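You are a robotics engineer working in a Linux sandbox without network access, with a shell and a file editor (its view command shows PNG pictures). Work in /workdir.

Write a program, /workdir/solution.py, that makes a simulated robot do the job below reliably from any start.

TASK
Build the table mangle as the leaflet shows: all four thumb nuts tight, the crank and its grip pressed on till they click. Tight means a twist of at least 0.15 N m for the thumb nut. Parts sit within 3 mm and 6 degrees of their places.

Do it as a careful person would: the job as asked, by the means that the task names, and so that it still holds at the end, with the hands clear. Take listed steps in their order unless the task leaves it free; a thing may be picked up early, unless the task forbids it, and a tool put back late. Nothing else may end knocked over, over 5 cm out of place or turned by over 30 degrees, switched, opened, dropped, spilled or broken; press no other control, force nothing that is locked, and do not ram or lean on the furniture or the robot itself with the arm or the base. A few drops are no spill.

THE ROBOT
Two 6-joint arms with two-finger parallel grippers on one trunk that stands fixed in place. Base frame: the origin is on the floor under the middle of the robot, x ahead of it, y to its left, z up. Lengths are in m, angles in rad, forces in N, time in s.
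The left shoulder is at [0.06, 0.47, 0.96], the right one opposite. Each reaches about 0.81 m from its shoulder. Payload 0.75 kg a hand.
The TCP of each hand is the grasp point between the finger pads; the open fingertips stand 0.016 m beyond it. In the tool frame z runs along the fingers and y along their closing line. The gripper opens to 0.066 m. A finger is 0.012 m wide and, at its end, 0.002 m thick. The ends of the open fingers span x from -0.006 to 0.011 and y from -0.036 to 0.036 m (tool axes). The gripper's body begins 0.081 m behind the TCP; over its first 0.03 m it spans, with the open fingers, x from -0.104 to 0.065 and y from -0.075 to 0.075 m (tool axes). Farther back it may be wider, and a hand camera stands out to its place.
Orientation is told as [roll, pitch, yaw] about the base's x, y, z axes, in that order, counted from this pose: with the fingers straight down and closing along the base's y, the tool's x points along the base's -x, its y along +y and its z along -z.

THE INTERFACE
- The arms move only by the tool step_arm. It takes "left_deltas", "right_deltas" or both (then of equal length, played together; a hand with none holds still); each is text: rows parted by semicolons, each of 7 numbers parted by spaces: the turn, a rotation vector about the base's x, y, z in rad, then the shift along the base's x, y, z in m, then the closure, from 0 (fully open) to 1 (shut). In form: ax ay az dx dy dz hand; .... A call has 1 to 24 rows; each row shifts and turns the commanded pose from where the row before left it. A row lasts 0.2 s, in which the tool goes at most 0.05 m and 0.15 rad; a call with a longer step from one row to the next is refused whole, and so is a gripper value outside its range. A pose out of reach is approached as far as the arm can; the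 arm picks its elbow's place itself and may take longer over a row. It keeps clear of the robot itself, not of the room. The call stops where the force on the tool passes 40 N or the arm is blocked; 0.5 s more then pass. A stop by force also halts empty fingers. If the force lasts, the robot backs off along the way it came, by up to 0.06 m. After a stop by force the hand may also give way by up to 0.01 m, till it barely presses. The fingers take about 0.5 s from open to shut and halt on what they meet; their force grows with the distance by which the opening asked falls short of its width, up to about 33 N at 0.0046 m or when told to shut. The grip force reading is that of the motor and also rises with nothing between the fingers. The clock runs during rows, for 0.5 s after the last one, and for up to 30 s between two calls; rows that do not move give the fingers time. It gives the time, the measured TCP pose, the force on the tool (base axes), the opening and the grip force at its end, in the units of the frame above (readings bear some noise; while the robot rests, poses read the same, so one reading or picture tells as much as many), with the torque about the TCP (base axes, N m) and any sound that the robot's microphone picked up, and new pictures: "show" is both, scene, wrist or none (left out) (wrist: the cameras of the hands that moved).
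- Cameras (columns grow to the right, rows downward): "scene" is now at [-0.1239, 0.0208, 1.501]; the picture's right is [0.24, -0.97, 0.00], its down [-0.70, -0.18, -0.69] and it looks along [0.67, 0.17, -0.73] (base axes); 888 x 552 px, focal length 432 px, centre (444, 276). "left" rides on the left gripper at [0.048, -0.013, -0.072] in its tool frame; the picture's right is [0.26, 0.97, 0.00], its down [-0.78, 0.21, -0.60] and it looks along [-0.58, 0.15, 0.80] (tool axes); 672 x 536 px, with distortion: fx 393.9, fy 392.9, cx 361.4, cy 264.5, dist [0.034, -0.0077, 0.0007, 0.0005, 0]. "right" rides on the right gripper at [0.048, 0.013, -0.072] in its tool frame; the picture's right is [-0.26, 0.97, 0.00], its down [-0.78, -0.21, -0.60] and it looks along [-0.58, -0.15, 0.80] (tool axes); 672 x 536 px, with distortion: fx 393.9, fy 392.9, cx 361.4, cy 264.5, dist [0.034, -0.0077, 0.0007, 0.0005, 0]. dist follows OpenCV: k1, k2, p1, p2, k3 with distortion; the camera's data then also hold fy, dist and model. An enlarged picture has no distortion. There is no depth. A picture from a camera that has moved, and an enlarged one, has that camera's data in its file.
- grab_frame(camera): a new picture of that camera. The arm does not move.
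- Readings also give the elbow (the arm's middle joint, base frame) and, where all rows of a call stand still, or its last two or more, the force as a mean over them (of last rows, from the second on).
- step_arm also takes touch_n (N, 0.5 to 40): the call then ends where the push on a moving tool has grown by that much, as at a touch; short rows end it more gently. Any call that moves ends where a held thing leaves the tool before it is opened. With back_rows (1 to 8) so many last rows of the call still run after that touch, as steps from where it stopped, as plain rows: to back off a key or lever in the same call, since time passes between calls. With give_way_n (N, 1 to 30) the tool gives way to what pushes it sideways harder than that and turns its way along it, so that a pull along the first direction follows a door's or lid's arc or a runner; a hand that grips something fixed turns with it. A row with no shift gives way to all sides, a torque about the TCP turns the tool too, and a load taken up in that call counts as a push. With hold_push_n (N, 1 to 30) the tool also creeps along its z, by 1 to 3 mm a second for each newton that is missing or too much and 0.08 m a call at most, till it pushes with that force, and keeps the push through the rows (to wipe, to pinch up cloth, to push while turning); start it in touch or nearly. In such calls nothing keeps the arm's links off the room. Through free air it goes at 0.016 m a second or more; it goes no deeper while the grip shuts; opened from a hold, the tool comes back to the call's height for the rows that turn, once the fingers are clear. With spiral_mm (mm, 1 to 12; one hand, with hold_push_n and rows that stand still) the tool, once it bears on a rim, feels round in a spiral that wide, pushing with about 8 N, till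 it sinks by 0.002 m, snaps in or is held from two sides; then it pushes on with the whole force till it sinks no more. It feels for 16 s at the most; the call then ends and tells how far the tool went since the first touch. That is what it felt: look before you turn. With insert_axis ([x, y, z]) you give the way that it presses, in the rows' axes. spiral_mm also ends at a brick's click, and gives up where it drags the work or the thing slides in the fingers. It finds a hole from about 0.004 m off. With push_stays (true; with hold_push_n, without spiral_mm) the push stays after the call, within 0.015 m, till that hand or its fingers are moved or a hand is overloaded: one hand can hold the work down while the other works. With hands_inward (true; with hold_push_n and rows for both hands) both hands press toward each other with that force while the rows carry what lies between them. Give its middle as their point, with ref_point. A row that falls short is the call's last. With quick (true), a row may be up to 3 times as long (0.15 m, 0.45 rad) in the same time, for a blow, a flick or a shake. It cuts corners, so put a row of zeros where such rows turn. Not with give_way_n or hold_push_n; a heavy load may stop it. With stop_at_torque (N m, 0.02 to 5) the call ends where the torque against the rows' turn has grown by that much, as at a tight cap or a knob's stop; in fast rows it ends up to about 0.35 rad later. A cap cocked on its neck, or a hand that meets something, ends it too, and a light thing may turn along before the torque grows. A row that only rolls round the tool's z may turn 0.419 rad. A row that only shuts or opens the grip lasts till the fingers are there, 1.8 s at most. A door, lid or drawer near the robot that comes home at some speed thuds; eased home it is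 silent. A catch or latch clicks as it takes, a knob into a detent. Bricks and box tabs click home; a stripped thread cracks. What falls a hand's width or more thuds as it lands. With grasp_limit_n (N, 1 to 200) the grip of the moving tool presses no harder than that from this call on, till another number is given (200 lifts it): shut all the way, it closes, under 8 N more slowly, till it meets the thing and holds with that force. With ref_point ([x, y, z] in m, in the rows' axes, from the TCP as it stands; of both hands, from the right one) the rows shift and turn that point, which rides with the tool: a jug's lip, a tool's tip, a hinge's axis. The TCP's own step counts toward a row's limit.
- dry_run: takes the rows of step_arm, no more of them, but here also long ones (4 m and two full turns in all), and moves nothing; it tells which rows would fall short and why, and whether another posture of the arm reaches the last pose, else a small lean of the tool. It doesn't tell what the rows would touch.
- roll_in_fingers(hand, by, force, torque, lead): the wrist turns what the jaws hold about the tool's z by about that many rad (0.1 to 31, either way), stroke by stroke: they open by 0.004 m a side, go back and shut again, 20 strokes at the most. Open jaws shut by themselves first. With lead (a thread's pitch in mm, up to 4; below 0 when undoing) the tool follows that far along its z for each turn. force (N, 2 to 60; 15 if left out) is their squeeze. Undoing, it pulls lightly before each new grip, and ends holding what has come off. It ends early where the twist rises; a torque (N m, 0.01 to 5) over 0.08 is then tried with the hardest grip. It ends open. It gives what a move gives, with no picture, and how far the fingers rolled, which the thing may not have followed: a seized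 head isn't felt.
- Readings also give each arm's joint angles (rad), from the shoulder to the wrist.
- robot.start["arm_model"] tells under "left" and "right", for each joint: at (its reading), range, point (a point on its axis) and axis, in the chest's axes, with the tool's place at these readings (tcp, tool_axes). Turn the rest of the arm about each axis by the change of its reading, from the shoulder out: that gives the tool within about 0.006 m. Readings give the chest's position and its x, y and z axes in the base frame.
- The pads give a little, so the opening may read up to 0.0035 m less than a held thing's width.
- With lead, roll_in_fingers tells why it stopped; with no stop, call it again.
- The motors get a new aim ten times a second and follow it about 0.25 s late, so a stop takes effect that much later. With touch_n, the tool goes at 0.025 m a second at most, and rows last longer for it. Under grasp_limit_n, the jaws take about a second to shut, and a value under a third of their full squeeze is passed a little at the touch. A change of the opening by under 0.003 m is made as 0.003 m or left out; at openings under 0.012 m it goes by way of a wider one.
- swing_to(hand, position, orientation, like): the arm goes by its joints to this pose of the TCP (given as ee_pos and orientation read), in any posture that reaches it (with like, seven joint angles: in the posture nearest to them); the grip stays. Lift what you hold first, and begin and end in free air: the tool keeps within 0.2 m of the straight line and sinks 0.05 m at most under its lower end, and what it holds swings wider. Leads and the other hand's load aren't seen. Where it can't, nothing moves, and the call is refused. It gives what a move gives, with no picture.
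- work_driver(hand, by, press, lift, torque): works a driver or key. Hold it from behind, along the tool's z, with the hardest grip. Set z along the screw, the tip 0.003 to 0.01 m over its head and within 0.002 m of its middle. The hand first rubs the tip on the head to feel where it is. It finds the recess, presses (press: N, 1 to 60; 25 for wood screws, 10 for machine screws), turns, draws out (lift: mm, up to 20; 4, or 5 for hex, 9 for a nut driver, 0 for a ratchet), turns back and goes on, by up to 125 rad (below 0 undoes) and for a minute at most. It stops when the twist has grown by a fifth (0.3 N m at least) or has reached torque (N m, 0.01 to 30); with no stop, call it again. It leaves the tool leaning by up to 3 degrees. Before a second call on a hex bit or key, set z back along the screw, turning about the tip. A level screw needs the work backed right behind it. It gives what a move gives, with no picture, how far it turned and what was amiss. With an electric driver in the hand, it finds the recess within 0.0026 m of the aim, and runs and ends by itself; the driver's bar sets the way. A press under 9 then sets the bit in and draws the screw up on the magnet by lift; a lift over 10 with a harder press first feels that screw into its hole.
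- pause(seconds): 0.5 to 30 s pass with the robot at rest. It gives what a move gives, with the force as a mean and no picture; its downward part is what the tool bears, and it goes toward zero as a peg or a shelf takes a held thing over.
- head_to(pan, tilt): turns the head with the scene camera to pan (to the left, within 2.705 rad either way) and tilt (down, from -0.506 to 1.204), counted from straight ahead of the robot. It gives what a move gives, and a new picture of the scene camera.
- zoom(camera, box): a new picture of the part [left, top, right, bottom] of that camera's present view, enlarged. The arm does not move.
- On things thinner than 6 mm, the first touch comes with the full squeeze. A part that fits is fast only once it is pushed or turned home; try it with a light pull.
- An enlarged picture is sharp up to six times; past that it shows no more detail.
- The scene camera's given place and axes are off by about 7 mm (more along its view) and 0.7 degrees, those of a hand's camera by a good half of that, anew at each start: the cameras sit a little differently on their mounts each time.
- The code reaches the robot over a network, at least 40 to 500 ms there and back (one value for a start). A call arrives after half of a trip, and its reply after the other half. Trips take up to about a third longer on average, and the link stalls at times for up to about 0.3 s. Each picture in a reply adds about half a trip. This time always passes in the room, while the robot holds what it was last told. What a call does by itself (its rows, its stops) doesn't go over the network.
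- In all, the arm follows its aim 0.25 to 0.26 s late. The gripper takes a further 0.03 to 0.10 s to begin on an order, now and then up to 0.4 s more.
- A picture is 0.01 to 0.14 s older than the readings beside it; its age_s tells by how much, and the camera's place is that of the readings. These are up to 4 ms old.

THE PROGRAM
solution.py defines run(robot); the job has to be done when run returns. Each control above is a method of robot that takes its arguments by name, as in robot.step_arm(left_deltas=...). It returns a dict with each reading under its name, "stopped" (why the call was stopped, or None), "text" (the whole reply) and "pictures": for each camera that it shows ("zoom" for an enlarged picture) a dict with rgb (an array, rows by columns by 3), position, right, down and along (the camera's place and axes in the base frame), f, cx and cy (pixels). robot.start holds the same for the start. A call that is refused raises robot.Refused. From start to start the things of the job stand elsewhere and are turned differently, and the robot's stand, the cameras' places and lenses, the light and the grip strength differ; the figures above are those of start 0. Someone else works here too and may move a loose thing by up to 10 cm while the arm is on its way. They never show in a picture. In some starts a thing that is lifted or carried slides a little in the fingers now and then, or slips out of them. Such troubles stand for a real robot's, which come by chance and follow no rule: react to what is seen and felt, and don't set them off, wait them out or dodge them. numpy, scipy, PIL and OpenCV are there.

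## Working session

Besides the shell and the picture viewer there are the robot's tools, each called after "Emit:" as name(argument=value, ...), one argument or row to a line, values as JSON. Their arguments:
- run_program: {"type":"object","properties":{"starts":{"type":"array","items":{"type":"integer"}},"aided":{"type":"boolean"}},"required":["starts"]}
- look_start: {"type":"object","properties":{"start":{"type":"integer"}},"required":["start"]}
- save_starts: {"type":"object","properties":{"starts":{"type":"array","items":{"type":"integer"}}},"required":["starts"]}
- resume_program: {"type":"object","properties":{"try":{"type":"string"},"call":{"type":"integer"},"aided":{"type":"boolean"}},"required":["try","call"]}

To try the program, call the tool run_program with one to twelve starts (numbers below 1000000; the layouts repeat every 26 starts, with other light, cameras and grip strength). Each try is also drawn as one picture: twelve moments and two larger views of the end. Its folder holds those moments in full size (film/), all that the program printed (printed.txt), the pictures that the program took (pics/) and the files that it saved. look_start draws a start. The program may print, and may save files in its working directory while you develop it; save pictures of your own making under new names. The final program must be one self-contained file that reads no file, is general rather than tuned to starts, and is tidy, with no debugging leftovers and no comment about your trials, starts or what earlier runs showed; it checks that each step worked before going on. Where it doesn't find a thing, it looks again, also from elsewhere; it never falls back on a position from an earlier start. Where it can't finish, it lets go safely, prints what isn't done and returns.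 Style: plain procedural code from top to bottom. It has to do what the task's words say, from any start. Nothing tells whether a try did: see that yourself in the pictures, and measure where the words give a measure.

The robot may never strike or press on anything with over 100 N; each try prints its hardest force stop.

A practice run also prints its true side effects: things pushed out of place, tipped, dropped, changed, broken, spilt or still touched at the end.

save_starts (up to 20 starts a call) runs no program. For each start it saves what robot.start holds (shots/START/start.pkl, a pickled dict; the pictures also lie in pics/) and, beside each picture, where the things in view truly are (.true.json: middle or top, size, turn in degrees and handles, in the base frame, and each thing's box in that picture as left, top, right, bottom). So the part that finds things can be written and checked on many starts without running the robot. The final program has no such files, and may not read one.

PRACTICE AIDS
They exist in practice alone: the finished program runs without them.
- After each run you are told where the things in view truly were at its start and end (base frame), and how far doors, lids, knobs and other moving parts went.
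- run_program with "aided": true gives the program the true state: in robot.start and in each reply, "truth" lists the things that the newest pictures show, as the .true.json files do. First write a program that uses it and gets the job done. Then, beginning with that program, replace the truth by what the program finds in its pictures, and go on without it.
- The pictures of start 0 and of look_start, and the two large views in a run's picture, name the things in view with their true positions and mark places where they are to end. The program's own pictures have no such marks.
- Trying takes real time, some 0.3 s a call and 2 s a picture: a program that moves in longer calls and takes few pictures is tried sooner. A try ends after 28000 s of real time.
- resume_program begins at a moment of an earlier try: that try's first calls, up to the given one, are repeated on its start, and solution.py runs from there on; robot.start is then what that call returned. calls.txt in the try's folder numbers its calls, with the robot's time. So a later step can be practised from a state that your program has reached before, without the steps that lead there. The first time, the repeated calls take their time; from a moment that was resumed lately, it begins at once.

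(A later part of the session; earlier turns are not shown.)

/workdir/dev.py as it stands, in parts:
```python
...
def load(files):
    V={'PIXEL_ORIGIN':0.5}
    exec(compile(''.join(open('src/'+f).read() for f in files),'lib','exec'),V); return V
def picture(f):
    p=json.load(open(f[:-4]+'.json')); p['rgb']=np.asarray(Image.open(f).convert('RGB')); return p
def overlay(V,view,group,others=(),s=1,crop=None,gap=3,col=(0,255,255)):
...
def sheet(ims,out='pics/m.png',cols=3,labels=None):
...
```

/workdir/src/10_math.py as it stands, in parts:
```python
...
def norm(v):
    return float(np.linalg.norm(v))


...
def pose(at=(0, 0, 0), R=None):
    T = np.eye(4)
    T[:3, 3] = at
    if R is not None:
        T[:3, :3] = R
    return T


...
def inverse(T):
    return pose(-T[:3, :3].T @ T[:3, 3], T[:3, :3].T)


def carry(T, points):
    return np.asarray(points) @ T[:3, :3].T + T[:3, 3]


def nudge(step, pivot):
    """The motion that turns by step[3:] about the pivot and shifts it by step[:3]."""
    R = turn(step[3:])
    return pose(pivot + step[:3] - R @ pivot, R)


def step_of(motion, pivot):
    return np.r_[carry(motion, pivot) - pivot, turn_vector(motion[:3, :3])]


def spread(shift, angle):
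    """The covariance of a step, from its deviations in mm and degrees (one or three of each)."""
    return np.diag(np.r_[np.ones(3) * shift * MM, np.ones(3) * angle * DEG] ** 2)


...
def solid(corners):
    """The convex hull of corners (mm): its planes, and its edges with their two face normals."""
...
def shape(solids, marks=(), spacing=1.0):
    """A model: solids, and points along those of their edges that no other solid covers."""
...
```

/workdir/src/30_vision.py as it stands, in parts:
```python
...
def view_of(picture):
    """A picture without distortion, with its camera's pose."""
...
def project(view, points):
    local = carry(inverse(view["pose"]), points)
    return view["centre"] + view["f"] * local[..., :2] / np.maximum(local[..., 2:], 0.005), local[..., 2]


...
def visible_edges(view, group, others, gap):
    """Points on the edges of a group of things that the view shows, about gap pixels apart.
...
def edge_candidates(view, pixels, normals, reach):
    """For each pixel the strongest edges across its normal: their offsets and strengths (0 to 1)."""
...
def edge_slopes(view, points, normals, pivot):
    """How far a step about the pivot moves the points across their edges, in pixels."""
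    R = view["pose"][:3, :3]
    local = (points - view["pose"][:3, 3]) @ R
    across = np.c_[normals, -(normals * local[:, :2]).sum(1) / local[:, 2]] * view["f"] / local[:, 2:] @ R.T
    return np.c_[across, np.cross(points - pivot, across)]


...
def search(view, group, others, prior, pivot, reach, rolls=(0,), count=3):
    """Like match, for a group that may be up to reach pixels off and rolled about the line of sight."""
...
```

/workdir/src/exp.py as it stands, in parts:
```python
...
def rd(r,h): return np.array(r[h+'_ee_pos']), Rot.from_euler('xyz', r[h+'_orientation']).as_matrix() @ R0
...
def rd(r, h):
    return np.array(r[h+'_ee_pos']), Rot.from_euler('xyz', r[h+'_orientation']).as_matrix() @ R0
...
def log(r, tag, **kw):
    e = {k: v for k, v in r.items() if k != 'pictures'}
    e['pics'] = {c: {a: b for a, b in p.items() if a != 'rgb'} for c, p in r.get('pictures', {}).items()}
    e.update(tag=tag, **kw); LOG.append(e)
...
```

View /workdir/pics/m.png

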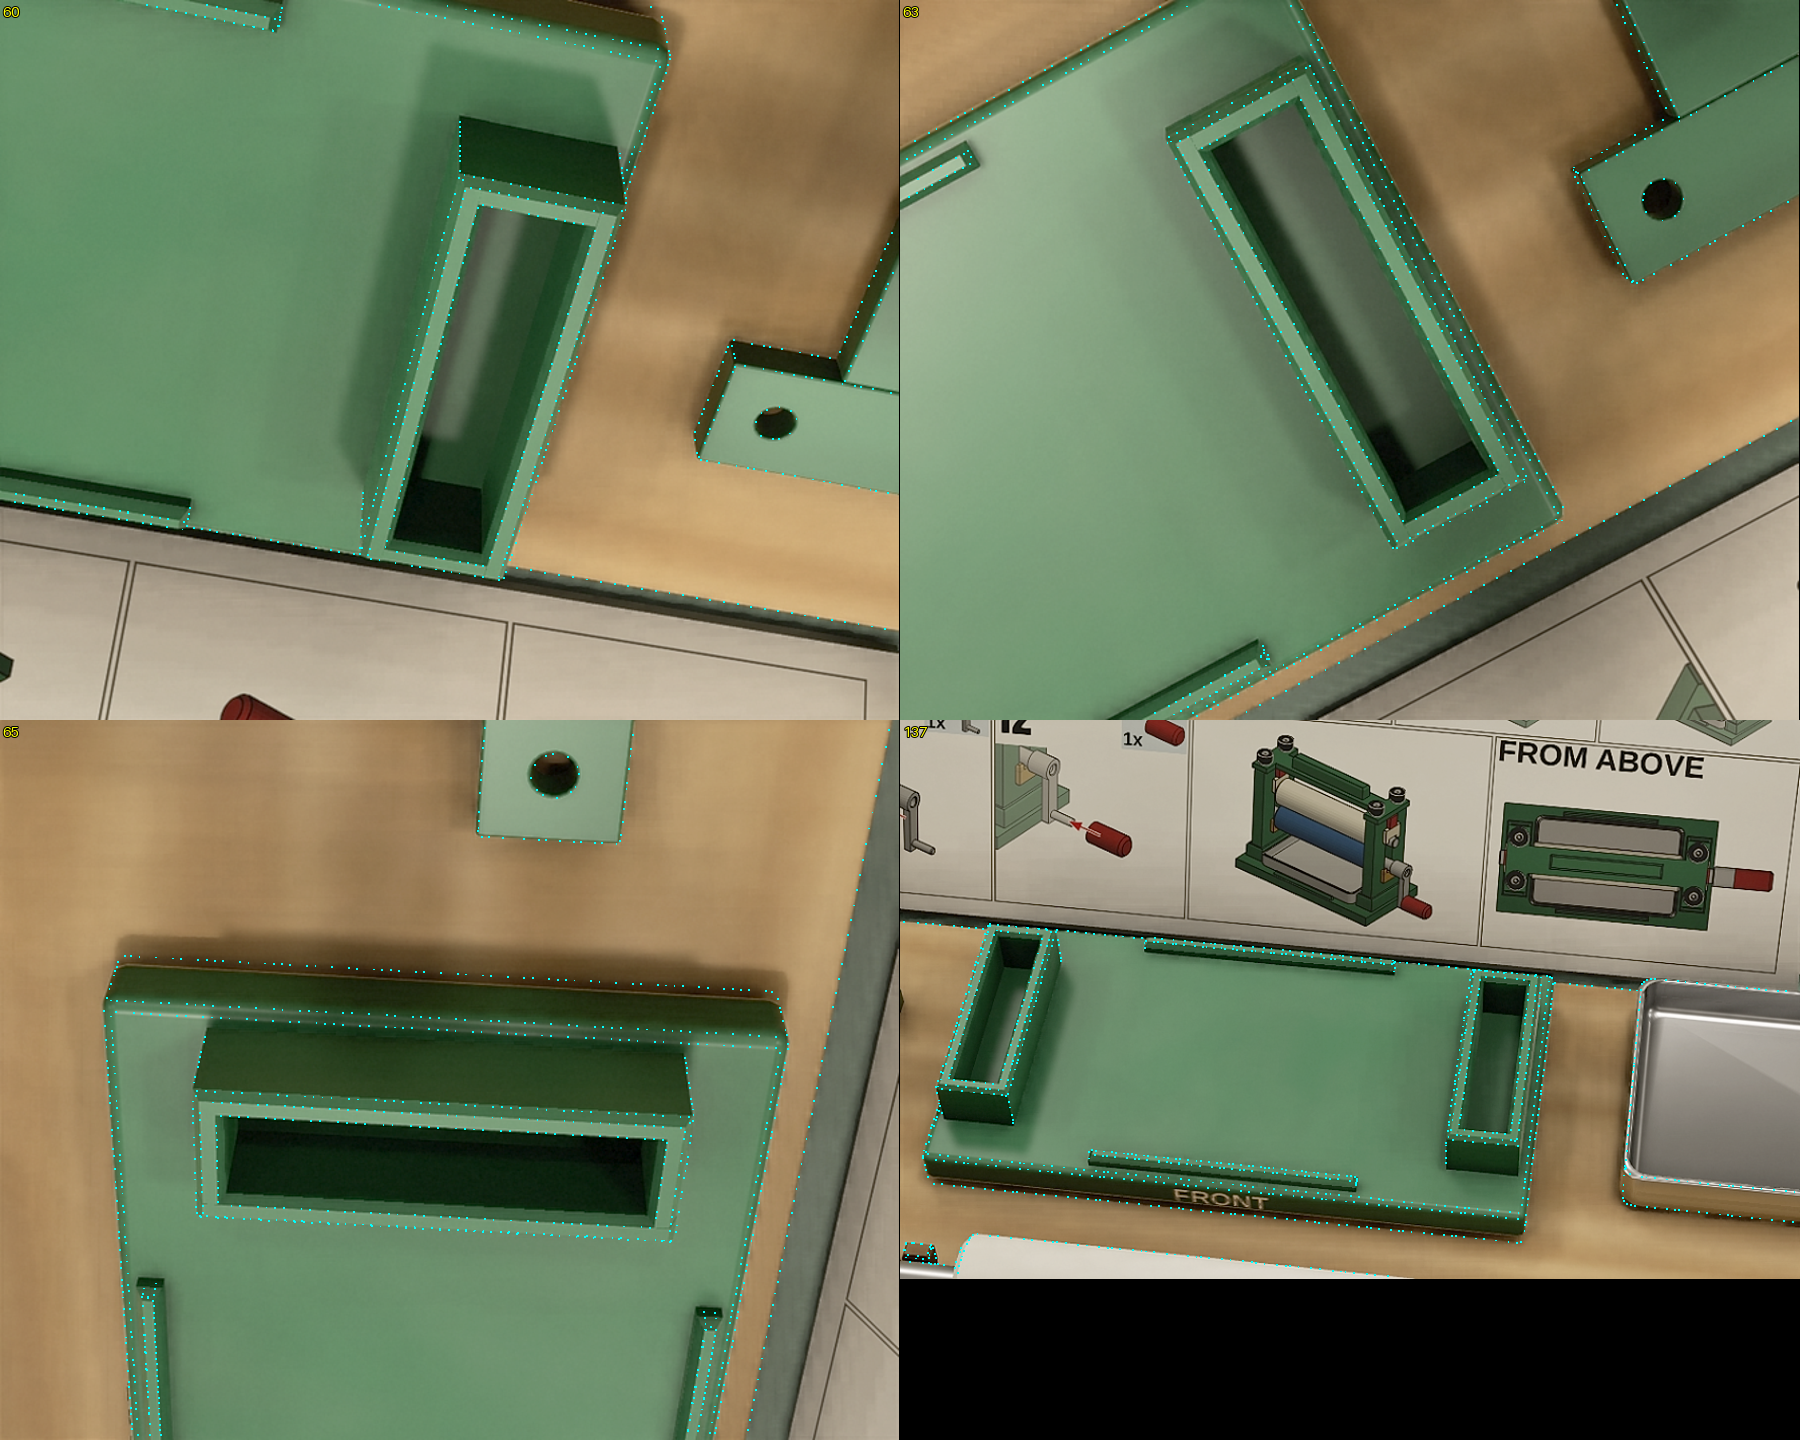

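```bash
cd /workdir; rm pics/m.png; cat > g1.py <<'E'
from dev import *
sys.path.insert(0,'src'); from kin0 import *
V=load(['10_math.py','30_vision.py']); globals().update({k:v for k,v in V.items() if k[0]!='_'})
L=pickle.load(open('runs/011_start1/log.pkl','rb')); F=sorted(glob.glob('runs/011_start1/pics/*zoom.png')); ims=[]
Zs=[(L[i-1],e) for i,e in enumerate(L) if e['tag'][:1]=='z']
if __name__=='__main__':
  for f,(e,z) in zip(F,Zs):
    v=view_of(picture(f)); T=pose(*rd(e,'left')); im=Image.fromarray((255*(v['rgb']/255.)**.55).astype('uint8')); d=ImageDraw.Draw(im)
    for ax,col in ((X,'red'),(Y,'lime'),(Z,'cyan')):
        for k in (range(-10,11,2) if ax is not Z else range(-24,3,2)):
            u=project(v,carry(T,ax*k*.01+(0 if ax is Z else -.08*Z)))[0]; r=4 if k==10 else 2; d.ellipse((u[0]-r,u[1]-r,u[0]+r,u[1]+r),fill=col)
    ims.append(im.crop((150,0,750,552)))
  sheet(ims,cols=3,labels=[z['tag'] for e,z in Zs]); print(len(ims))
E
python3 g1.py
```

```text
8
```

View /workdir/pics/m.png

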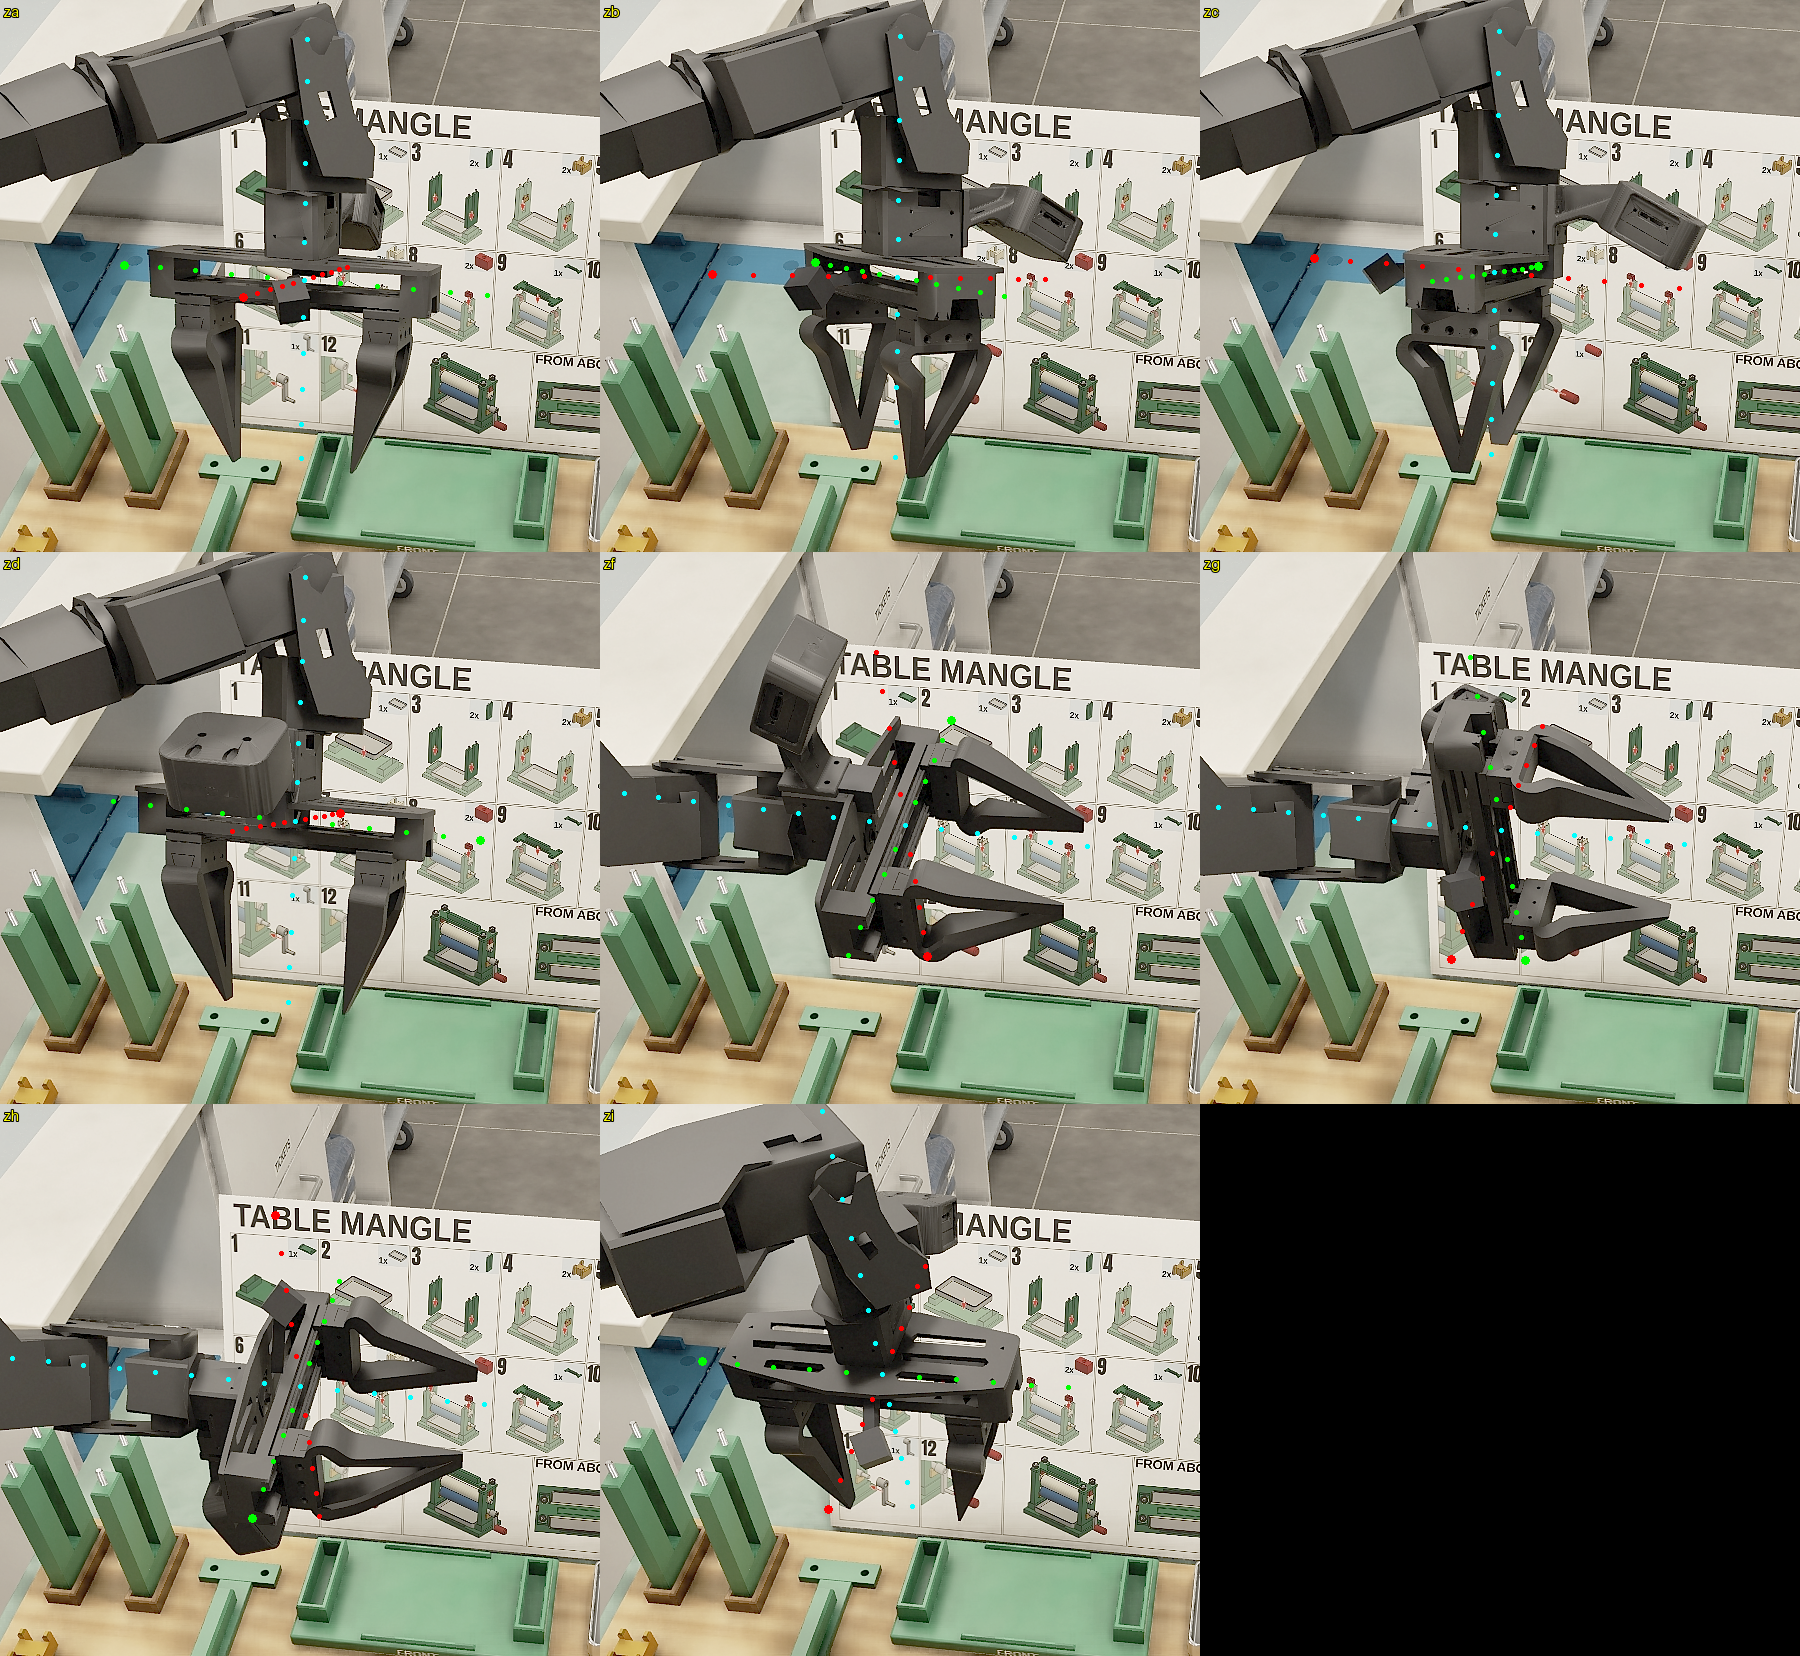

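```bash
cd /workdir
python3 - <<'E'
from g1 import *
F=sorted(glob.glob('runs/011_start1/pics/*left.png'))[1:]+sorted(glob.glob('runs/006_start1/pics/12[78]_right.png'))[:1]
ims=[]; W=[e for e in L if e['tag']=='fing']
print([e['left_grip_width'] for e in W])
for k,f in enumerate(F):
    v=view_of(picture(f)); im=Image.fromarray((255*(v['rgb']/255.)**.5).astype('uint8')); d=ImageDraw.Draw(im)
    if k<5:
      T=pose(*rd(W[k],'left')); w=W[k]['left_grip_width']/2
      if k==0: print((inverse(T)@v['pose']).round(4).tolist())
      for s in (-1,1):
        for x,z in [(-.006,.016),(.011,.016),(0,0),(0,-.02),(0,-.04)]:
            u=project(v,carry(T,[x,s*w,z]))[0]; d.ellipse((u[0]-2,u[1]-2,u[0]+2,u[1]+2),fill='red' if x==0 else 'cyan')
    ims.append(im)
sheet(ims,cols=3)
E
```

```text
[0.066, 0.043, 0.026, 0.013, 0.0]
[[0.2552, -0.7773, -0.575, 0.048], [0.9669, 0.205, 0.152, -0.0129], [-0.0003, -0.5948, 0.8039, -0.0732], [0.0, 0.0, 0.0, 1.0]]
```

View /workdir/pics/m.png

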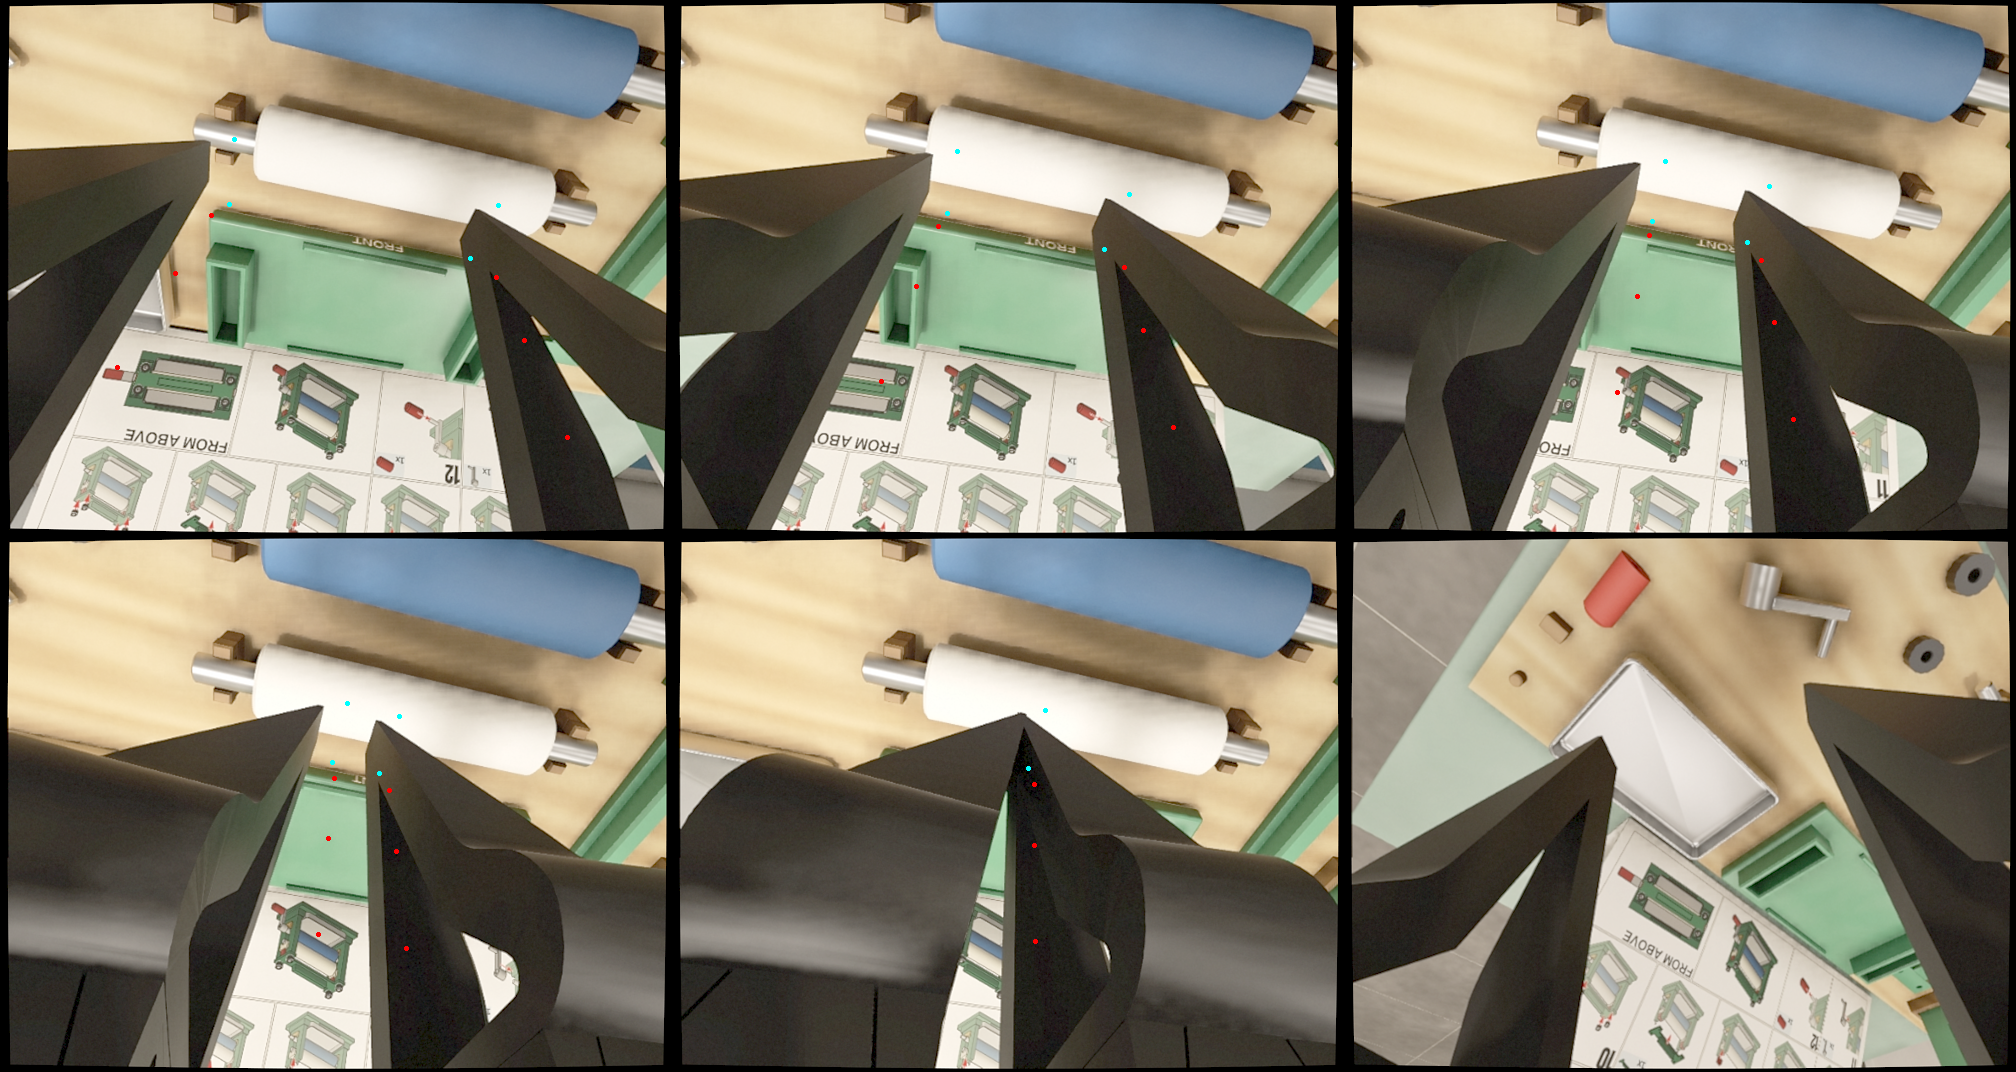

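```bash
cd /workdir; cat > g2.py <<'E'
from g1 import *
from scipy.spatial import cKDTree
D=dict(xt0=-1.5,xt1=8.3,tt=1.,xk0=-21,xk1=28,gi=4,tk=26,xo0=-21,xo1=28,gt=0.)
ZK=-36
def finger(d,s):
    g=type('o',(),d)
    m=shape([solid([(g.xt0,s*g.gt,16),(g.xt1,s*g.gt,16),(g.xt0,s*(g.gt+g.tt),16),(g.xt1,s*(g.gt+g.tt),16),(g.xk0,s*g.gi,ZK),(g.xk1,s*g.gi,ZK),(g.xk0,s*g.tk,ZK),(g.xk1,s*g.tk,ZK)])],spacing=.6)
    m['sharp']=m['sharp']&False
    keep=m['points'][:,2]>-0.022
    return {k:(v[keep] if k in('points','along','n1','n2','sharp','length','rank') else v) for k,v in m.items()}
CAM={'left':np.array([[0.2552, -0.7773, -0.575, 0.048], [0.9669, 0.205, 0.152, -0.0129], [-0.0003, -0.5948, 0.8039, -0.0725], [0.0, 0.0, 0.0, 1.0]])}
Mi=np.diag([1,-1,1,1.]); CAM['right']=Mi@CAM['left']@np.diag([-1,1,1,1.])
def hand(d,w): return [dict(name='f',shape=finger(d,s),pose=pose([0,s*w/2,0])) for s in (-1,1)]
def feat(m): return np.c_[m['points']*1000,(m['n1']+m['n2'])*8,np.abs(m['along'])*8]
if __name__=='__main__':
    Wd=[e['left_grip_width'] for e in L if e['tag']=='fing']
    items=[('left',f,w) for f,w in zip(sorted(glob.glob('runs/011_start1/pics/*left.png'))[1:5],Wd)]
    items+=[('right','runs/006_start1/pics/%d_right.png'%n,w) for n,w in ((120,.066),(113,.066),(127,.0495),(128,.033),(129,.0165))]
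    views=[view_of(picture(f)) for h,f,w in items]; cam=dict(CAM)
    for h,k in (('left',0),('right',4)):
        views[k]['pose']=cam[h]; r=search(views[k],hand(D,.066),[],spread(5,.5),cam[h][:3,3],40); cam[h]=inverse(r['motion'])@cam[h]; print(r['score'])
    keys=['xt0','xt1','tt','xk0','xk1','gi','tk','gt']; K=len(keys)
    for reach,wd in [(30,12)]*3+[(15,6)]*3+[(7,3)]*3+[(5,1.5)]*3:
        N=K+12; H=np.zeros((N,N)); b=np.zeros(N); sc=[]
        for (h,f,w),v in zip(items,views):
            v['pose']=cam[h]; G=hand(D,w); pts,nor,_,own=visible_edges(v,G,[],4); off,st=edge_candidates(v,project(v,pts)[0],nor,reach)
            sh=st**3*np.exp(-.5*(off/wd)**2); tot=sh.sum(1)+1e-9; r=(sh*off).sum(1)/tot; wt=tot/(tot+.2)*np.minimum(tot,1)/(2*wd)**2; sc.append(sh.max(1).mean())
            J=np.zeros((len(pts),N)); c=K+6*(h=='right'); s=edge_slopes(v,pts,nor,cam[h][:3,3]); J[:,c:c+6]=-s
            for i,k in enumerate(keys):
                for j,t in enumerate(hand(dict(D,**{k:D[k]+.02}),w)):
                    m=own==j; a=G[j]['shape']; idx=cKDTree(a['points']).query(pts[m]-t['pose'][:3,3])[1]; n=cKDTree(feat(t['shape'])).query(feat(a)[idx])[1]
                    d=t['shape']['points'][n]-a['points'][idx]; tt=t['shape']['along'][n]; d=(d-(d*tt).sum(1)[:,None]*tt)/.02; d[np.linalg.norm(d,axis=1)>3e-3]=0
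                    J[m,i]=(d*s[m,:3]).sum(1)
            H+=J.T@(J*wt[:,None]); b+=J.T@(wt*r)
        H[:K,:K]+=np.eye(K)/4; a=np.zeros(N); a[:2]=.5; H+=np.outer(a,a)*1e3; b-=a*1e3*((D['xt0']+D['xt1'])/2-3.4)
        for h in cam:
            c=K+6*(h=='right'); P=np.linalg.inv(spread(4,.4)); H[c:c+6,c:c+6]+=P; b[c:c+6]-=P@step_of(cam[h]@inverse(CAM[h]),CAM[h][:3,3])
        x=np.linalg.solve(H,b)
        for i,k in enumerate(keys): D[k]+=x[i]
        D['tt']=max(D['tt'],.2)
        for h in cam: cam[h]=nudge(x[K+6*(h=='right'):][:6],cam[h][:3,3])@cam[h]
    print({k:round(float(v),2) for k,v in D.items()},np.array(sc))
    for h in cam: print(h,step_of(cam[h]@inverse(CAM[h]),CAM[h][:3,3])/np.r_[[MM]*3,[DEG]*3])
    for v,it in zip(views,items): v['pose']=cam[it[0]]
    sheet([overlay(V,views[k],hand(D,items[k][2]),gap=5,crop=(0,100,672,480)) for k in (0,2,3,4,6,8)])
    E=[]
    for s in range(26):
      for h in ('left','right'):
        v=view_of(picture(f'shots/{s}/pics/000_{h}.png')); v['pose']=CAM[h]; r=search(v,hand(D,.066),[],spread(5,.5),CAM[h][:3,3],45)
        E.append(np.r_[step_of(inverse(r['motion']),CAM[h][:3,3])/np.r_[[MM]*3,[DEG]*3],r['score'],h=='left'])
    E=np.array(E); print(np.sort(E[:,6])); g=E[E[:,6]>.5]
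    for l in (1,0): print(g[g[:,7]==l].mean(0),g[g[:,7]==l].std(0))
E
python3 g2.py
```

```text
0.23113247056554945
0.33132093435073545
{'xt0': -1.55, 'xt1': 8.35, 'tt': 1.72, 'xk0': -19.83, 'xk1': 18.74, 'gi': 5.08, 'tk': 24.66, 'xo0': -21.0, 'xo1': 28.0, 'gt': 0.14} [0.77 0.74 0.77 0.77 0.77 0.73 0.74 0.75 0.7 ]
left [-0.5   4.46 -1.46 -0.31  0.18 -0.41]
right [-2.   -1.07 -0.25  0.02 -0.23  0.24]
[0.17 0.21 0.25 0.28 0.3  0.3  0.31 0.33 0.35 0.35 0.36 0.38 0.38 0.39 0.43 0.44 0.45 0.45 0.46 0.47 0.47 0.47 0.47 0.57 0.58 0.6  0.62 0.62 0.62 0.64 0.64 0.64 0.65 0.7  0.87 0.88 0.88 0.89 0.9
 0.9  0.9  0.9  0.91 0.91 0.91 0.91 0.91 0.91 0.92 0.92 0.92 0.93]
[-0.52  0.5   0.26 -0.03  0.   -0.06  0.79  1.  ] [1.42 1.01 3.35 0.17 0.2  0.25 0.14 0.  ]
[-0.34 -0.49 -0.11  0.   -0.03  0.12  0.81  0.  ] [1.9  1.07 3.59 0.2  0.17 0.3  0.14 0.  ]
```

View /workdir/pics/m.png

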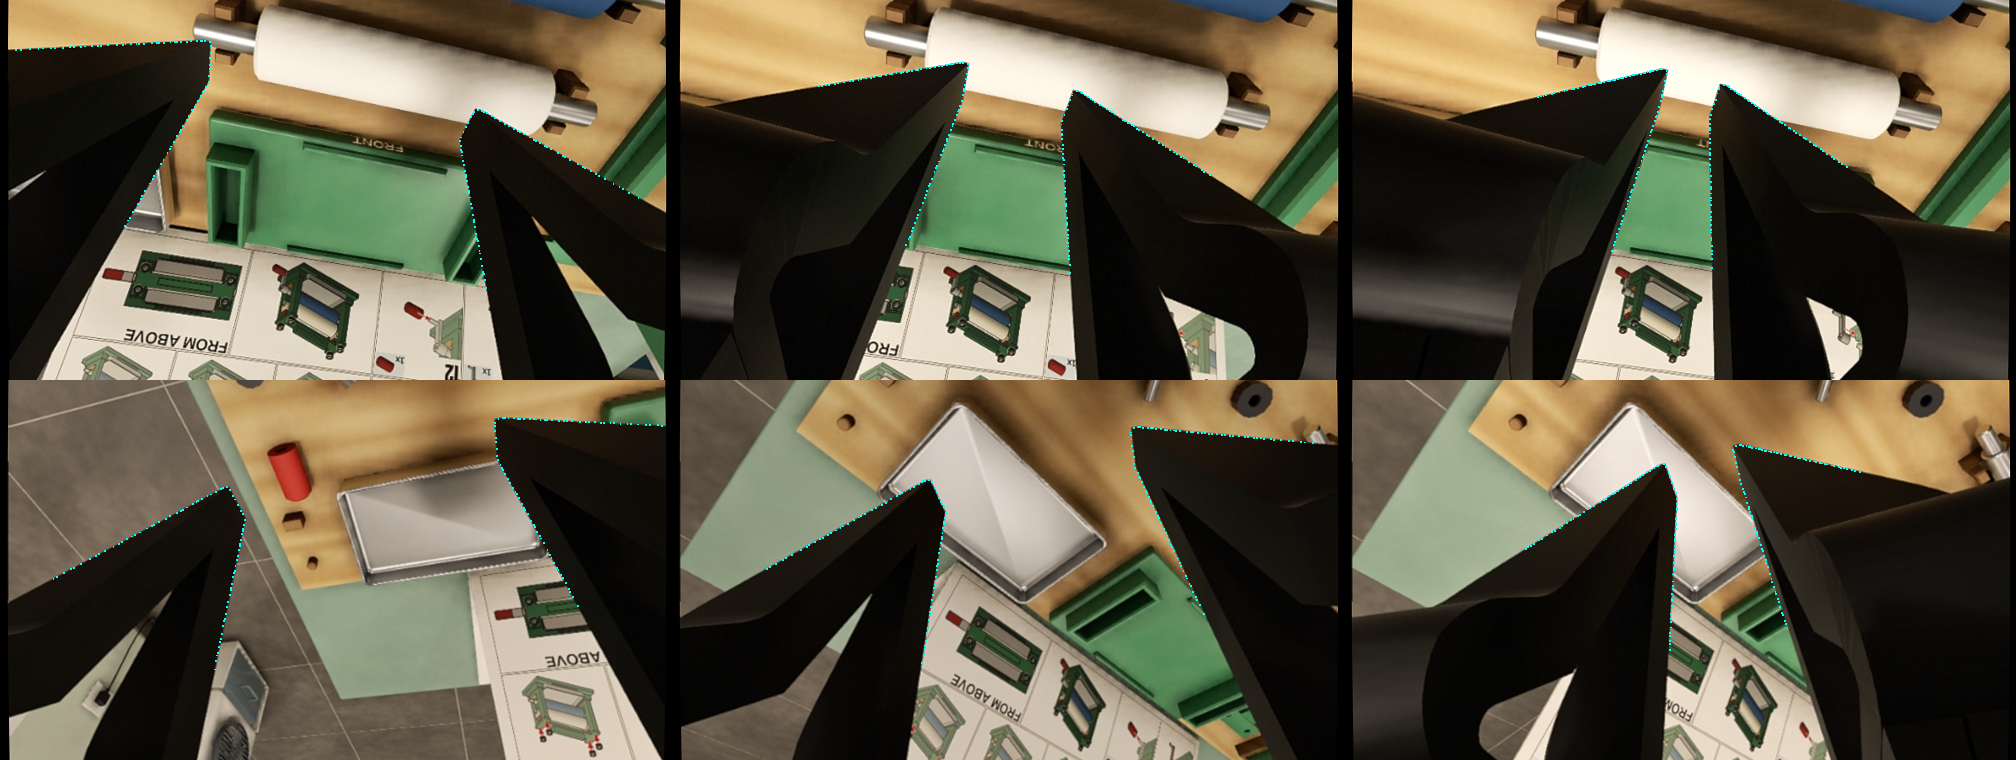

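```bash
cd /workdir; cat > g3.py <<'E'
from g2 import *
D.update({'xt0': -1.55, 'xt1': 8.35, 'tt': 1.72, 'xk0': -19.83, 'xk1': 18.74, 'gi': 5.08, 'tk': 24.66,'gt': 0.14})
ims=[];lab=[]
for s in range(26):
    st=pickle.load(open(f'shots/{s}/start.pkl','rb')); out=[]
    for h in ('left','right'):
        v=view_of(picture(f'shots/{s}/pics/000_{h}.png')); T=inverse(pose(*rd(st,h)))@v['told']; v['pose']=T
        r=search(v,hand(D,.066),[],spread(5,.5),T[:3,3],45); v['pose']=inverse(r['motion'])@T
        out.append('%s %s f%d %s sc %.2f n%d'%((T[:3,3]*1000).round(),T[:3,2].round(2),v['f'],(1000*(v['pose']-T)[:3,3]).round(),r['score'],r['count']))
        if h=='left' and s in (0,2,3,4,5,6): ims.append(overlay(V,v,hand(D,.066),s=.8)); lab.append(s)
    print(s,*out)
sheet(ims,labels=lab)
E
python3 g3.py
```

```text
0 [ 48. -13. -73.] [-0.58  0.15  0.8 ] f393 [0. 0. 0.] sc 0.34 n155 [ 49.  13. -72.] [-0.58 -0.15  0.8 ] f393 [ 1. -0. -2.] sc 0.36 n148
1 [ 48. -13. -73.] [-0.58  0.15  0.8 ] f393 [ 1. -2.  3.] sc 0.38 n160 [ 49.  13. -73.] [-0.58 -0.15  0.8 ] f393 [-2. -1. -0.] sc 0.90 n155
2 [ 49. -12. -73.] [-0.58  0.15  0.8 ] f393 [-0.  1.  5.] sc 0.88 n159 [ 47.  13. -73.] [-0.58 -0.15  0.8 ] f393 [-2. -0.  2.] sc 0.62 n157
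3 [ 49. -12. -73.] [-0.58  0.15  0.8 ] f393 [-0.  1. -5.] sc 0.87 n149 [ 48.  13. -73.] [-0.58 -0.15  0.8 ] f393 [ 0.  0. -7.] sc 0.90 n146
4 [ 48. -13. -72.] [-0.58  0.15  0.8 ] f393 [ 1. -1. -2.] sc 0.44 n152 [ 49.  14. -73.] [-0.58 -0.15  0.8 ] f393 [-1.  0.  0.] sc 0.90 n156
5 [ 49. -13. -73.] [-0.58  0.15  0.8 ] f393 [ 0. -0. -0.] sc 0.18 n153 [ 48.  13. -73.] [-0.58 -0.15  0.8 ] f393 [-1. -1. -4.] sc 0.62 n147
6 [ 48. -13. -73.] [-0.58  0.15  0.8 ] f393 [-1.  1. -1.] sc 0.30 n155 [ 49.  12. -73.] [-0.58 -0.15  0.8 ] f393 [-3.  1.  3.] sc 0.91 n157
7 [ 48. -14. -74.] [-0.58  0.15  0.8 ] f393 [ 3. -0. -5.] sc 0.91 n148 [ 49.  13. -73.] [-0.58 -0.15  0.8 ] f393 [0. 1. 5.] sc 0.70 n157
8 [ 49. -13. -73.] [-0.58  0.15  0.8 ] f393 [ 2.  1. -1.] sc 0.18 n152 [ 48.  13. -73.] [-0.58 -0.15  0.8 ] f393 [-0.  1.  2.] sc 0.63 n157
9 [ 48. -13. -73.] [-0.58  0.15  0.8 ] f393 [-1. -0.  5.] sc 0.88 n161 [ 49.  13. -73.] [-0.58 -0.15  0.8 ] f393 [ 1. -2. -5.] sc 0.92 n146
10 [ 48. -12. -73.] [-0.58  0.15  0.8 ] f393 [-1. -0. -0.] sc 0.56 n155 [ 48.  12. -73.] [-0.58 -0.15  0.8 ] f393 [1. 2. 0.] sc 0.39 n155
11 [ 48. -13. -73.] [-0.58  0.15  0.8 ] f393 [-1.  1. -1.] sc 0.49 n155 [ 49.  13. -73.] [-0.58 -0.15  0.8 ] f393 [-2.  1. -1.] sc 0.62 n150
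12 [ 48. -12. -73.] [-0.58  0.15  0.8 ] f393 [-1.  2.  1.] sc 0.91 n156 [ 47.  12. -73.] [-0.58 -0.15  0.8 ] f393 [-2. -0.  3.] sc 0.31 n156
13 [ 49. -13. -73.] [-0.57  0.15  0.8 ] f393 [-1. -0.  0.] sc 0.46 n157 [ 49.  13. -73.] [-0.58 -0.15  0.8 ] f393 [-1. -2.  2.] sc 0.92 n153
14 [ 49. -13. -73.] [-0.58  0.15  0.8 ] f393 [-1. -0. -4.] sc 0.43 n152 [ 48.  13. -73.] [-0.58 -0.15  0.8 ] f393 [ 3. -1. -5.] sc 0.37 n146
15 [ 48. -12. -73.] [-0.58  0.15  0.8 ] f393 [-1.  0.  5.] sc 0.46 n161 [ 48.  12. -73.] [-0.58 -0.15  0.8 ] f393 [-1. -0. -1.] sc 0.91 n151
16 [ 48. -13. -73.] [-0.58  0.15  0.8 ] f393 [-2.  1.  1.] sc 0.32 n160 [ 49.  13. -73.] [-0.58 -0.15  0.8 ] f393 [ 0. -1.  0.] sc 0.25 n152
17 [ 48. -12. -73.] [-0.58  0.15  0.8 ] f393 [-2. -2.  3.] sc 0.91 n159 [ 48.  12. -73.] [-0.58 -0.15  0.8 ] f393 [ 1. -3.  4.] sc 0.72 n153
18 [ 49. -13. -73.] [-0.58  0.15  0.8 ] f393 [-1.  1.  1.] sc 0.88 n158 [ 47.  13. -73.] [-0.58 -0.15  0.8 ] f393 [ 1. -0. -2.] sc 0.45 n148
19 [ 49. -13. -73.] [-0.58  0.15  0.8 ] f393 [-1.  1.  4.] sc 0.63 n161 [ 48.  14. -73.] [-0.58 -0.15  0.8 ] f393 [-0.  1.  3.] sc 0.57 n159
20 [ 48. -12. -73.] [-0.58  0.15  0.8 ] f393 [-1. -0. -1.] sc 0.60 n155 [ 48.  12. -73.] [-0.58 -0.15  0.8 ] f393 [-1. -0. -2.] sc 0.91 n150
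21 [ 49. -13. -73.] [-0.58  0.15  0.8 ] f393 [ 1.  0. -5.] sc 0.46 n148 [ 48.  13. -73.] [-0.58 -0.15  0.8 ] f393 [ 1.  1. -1.] sc 0.40 n152
22 [ 49. -13. -73.] [-0.58  0.15  0.8 ] f393 [ 1.  0. -1.] sc 0.90 n153 [ 48.  14. -73.] [-0.58 -0.15  0.8 ] f393 [-0.  1. -4.] sc 0.45 n150
23 [ 48. -12. -73.] [-0.58  0.15  0.8 ] f393 [-2. -1.  3.] sc 0.58 n162 [ 48.  12. -73.] [-0.58 -0.15  0.8 ] f393 [-2. -0.  5.] sc 0.61 n156
24 [ 49. -13. -74.] [-0.58  0.15  0.8 ] f393 [ 1. -1.  2.] sc 0.75 n153 [ 48.  14. -73.] [-0.58 -0.15  0.8 ] f393 [-2. -0.  1.] sc 0.46 n156
25 [ 48. -13. -73.] [-0.58  0.15  0.8 ] f393 [-2.  0.  5.] sc 0.91 n158 [ 49.  12. -73.] [-0.58 -0.15  0.8 ] f393 [-1.  0.  3.] sc 0.34 n155
```

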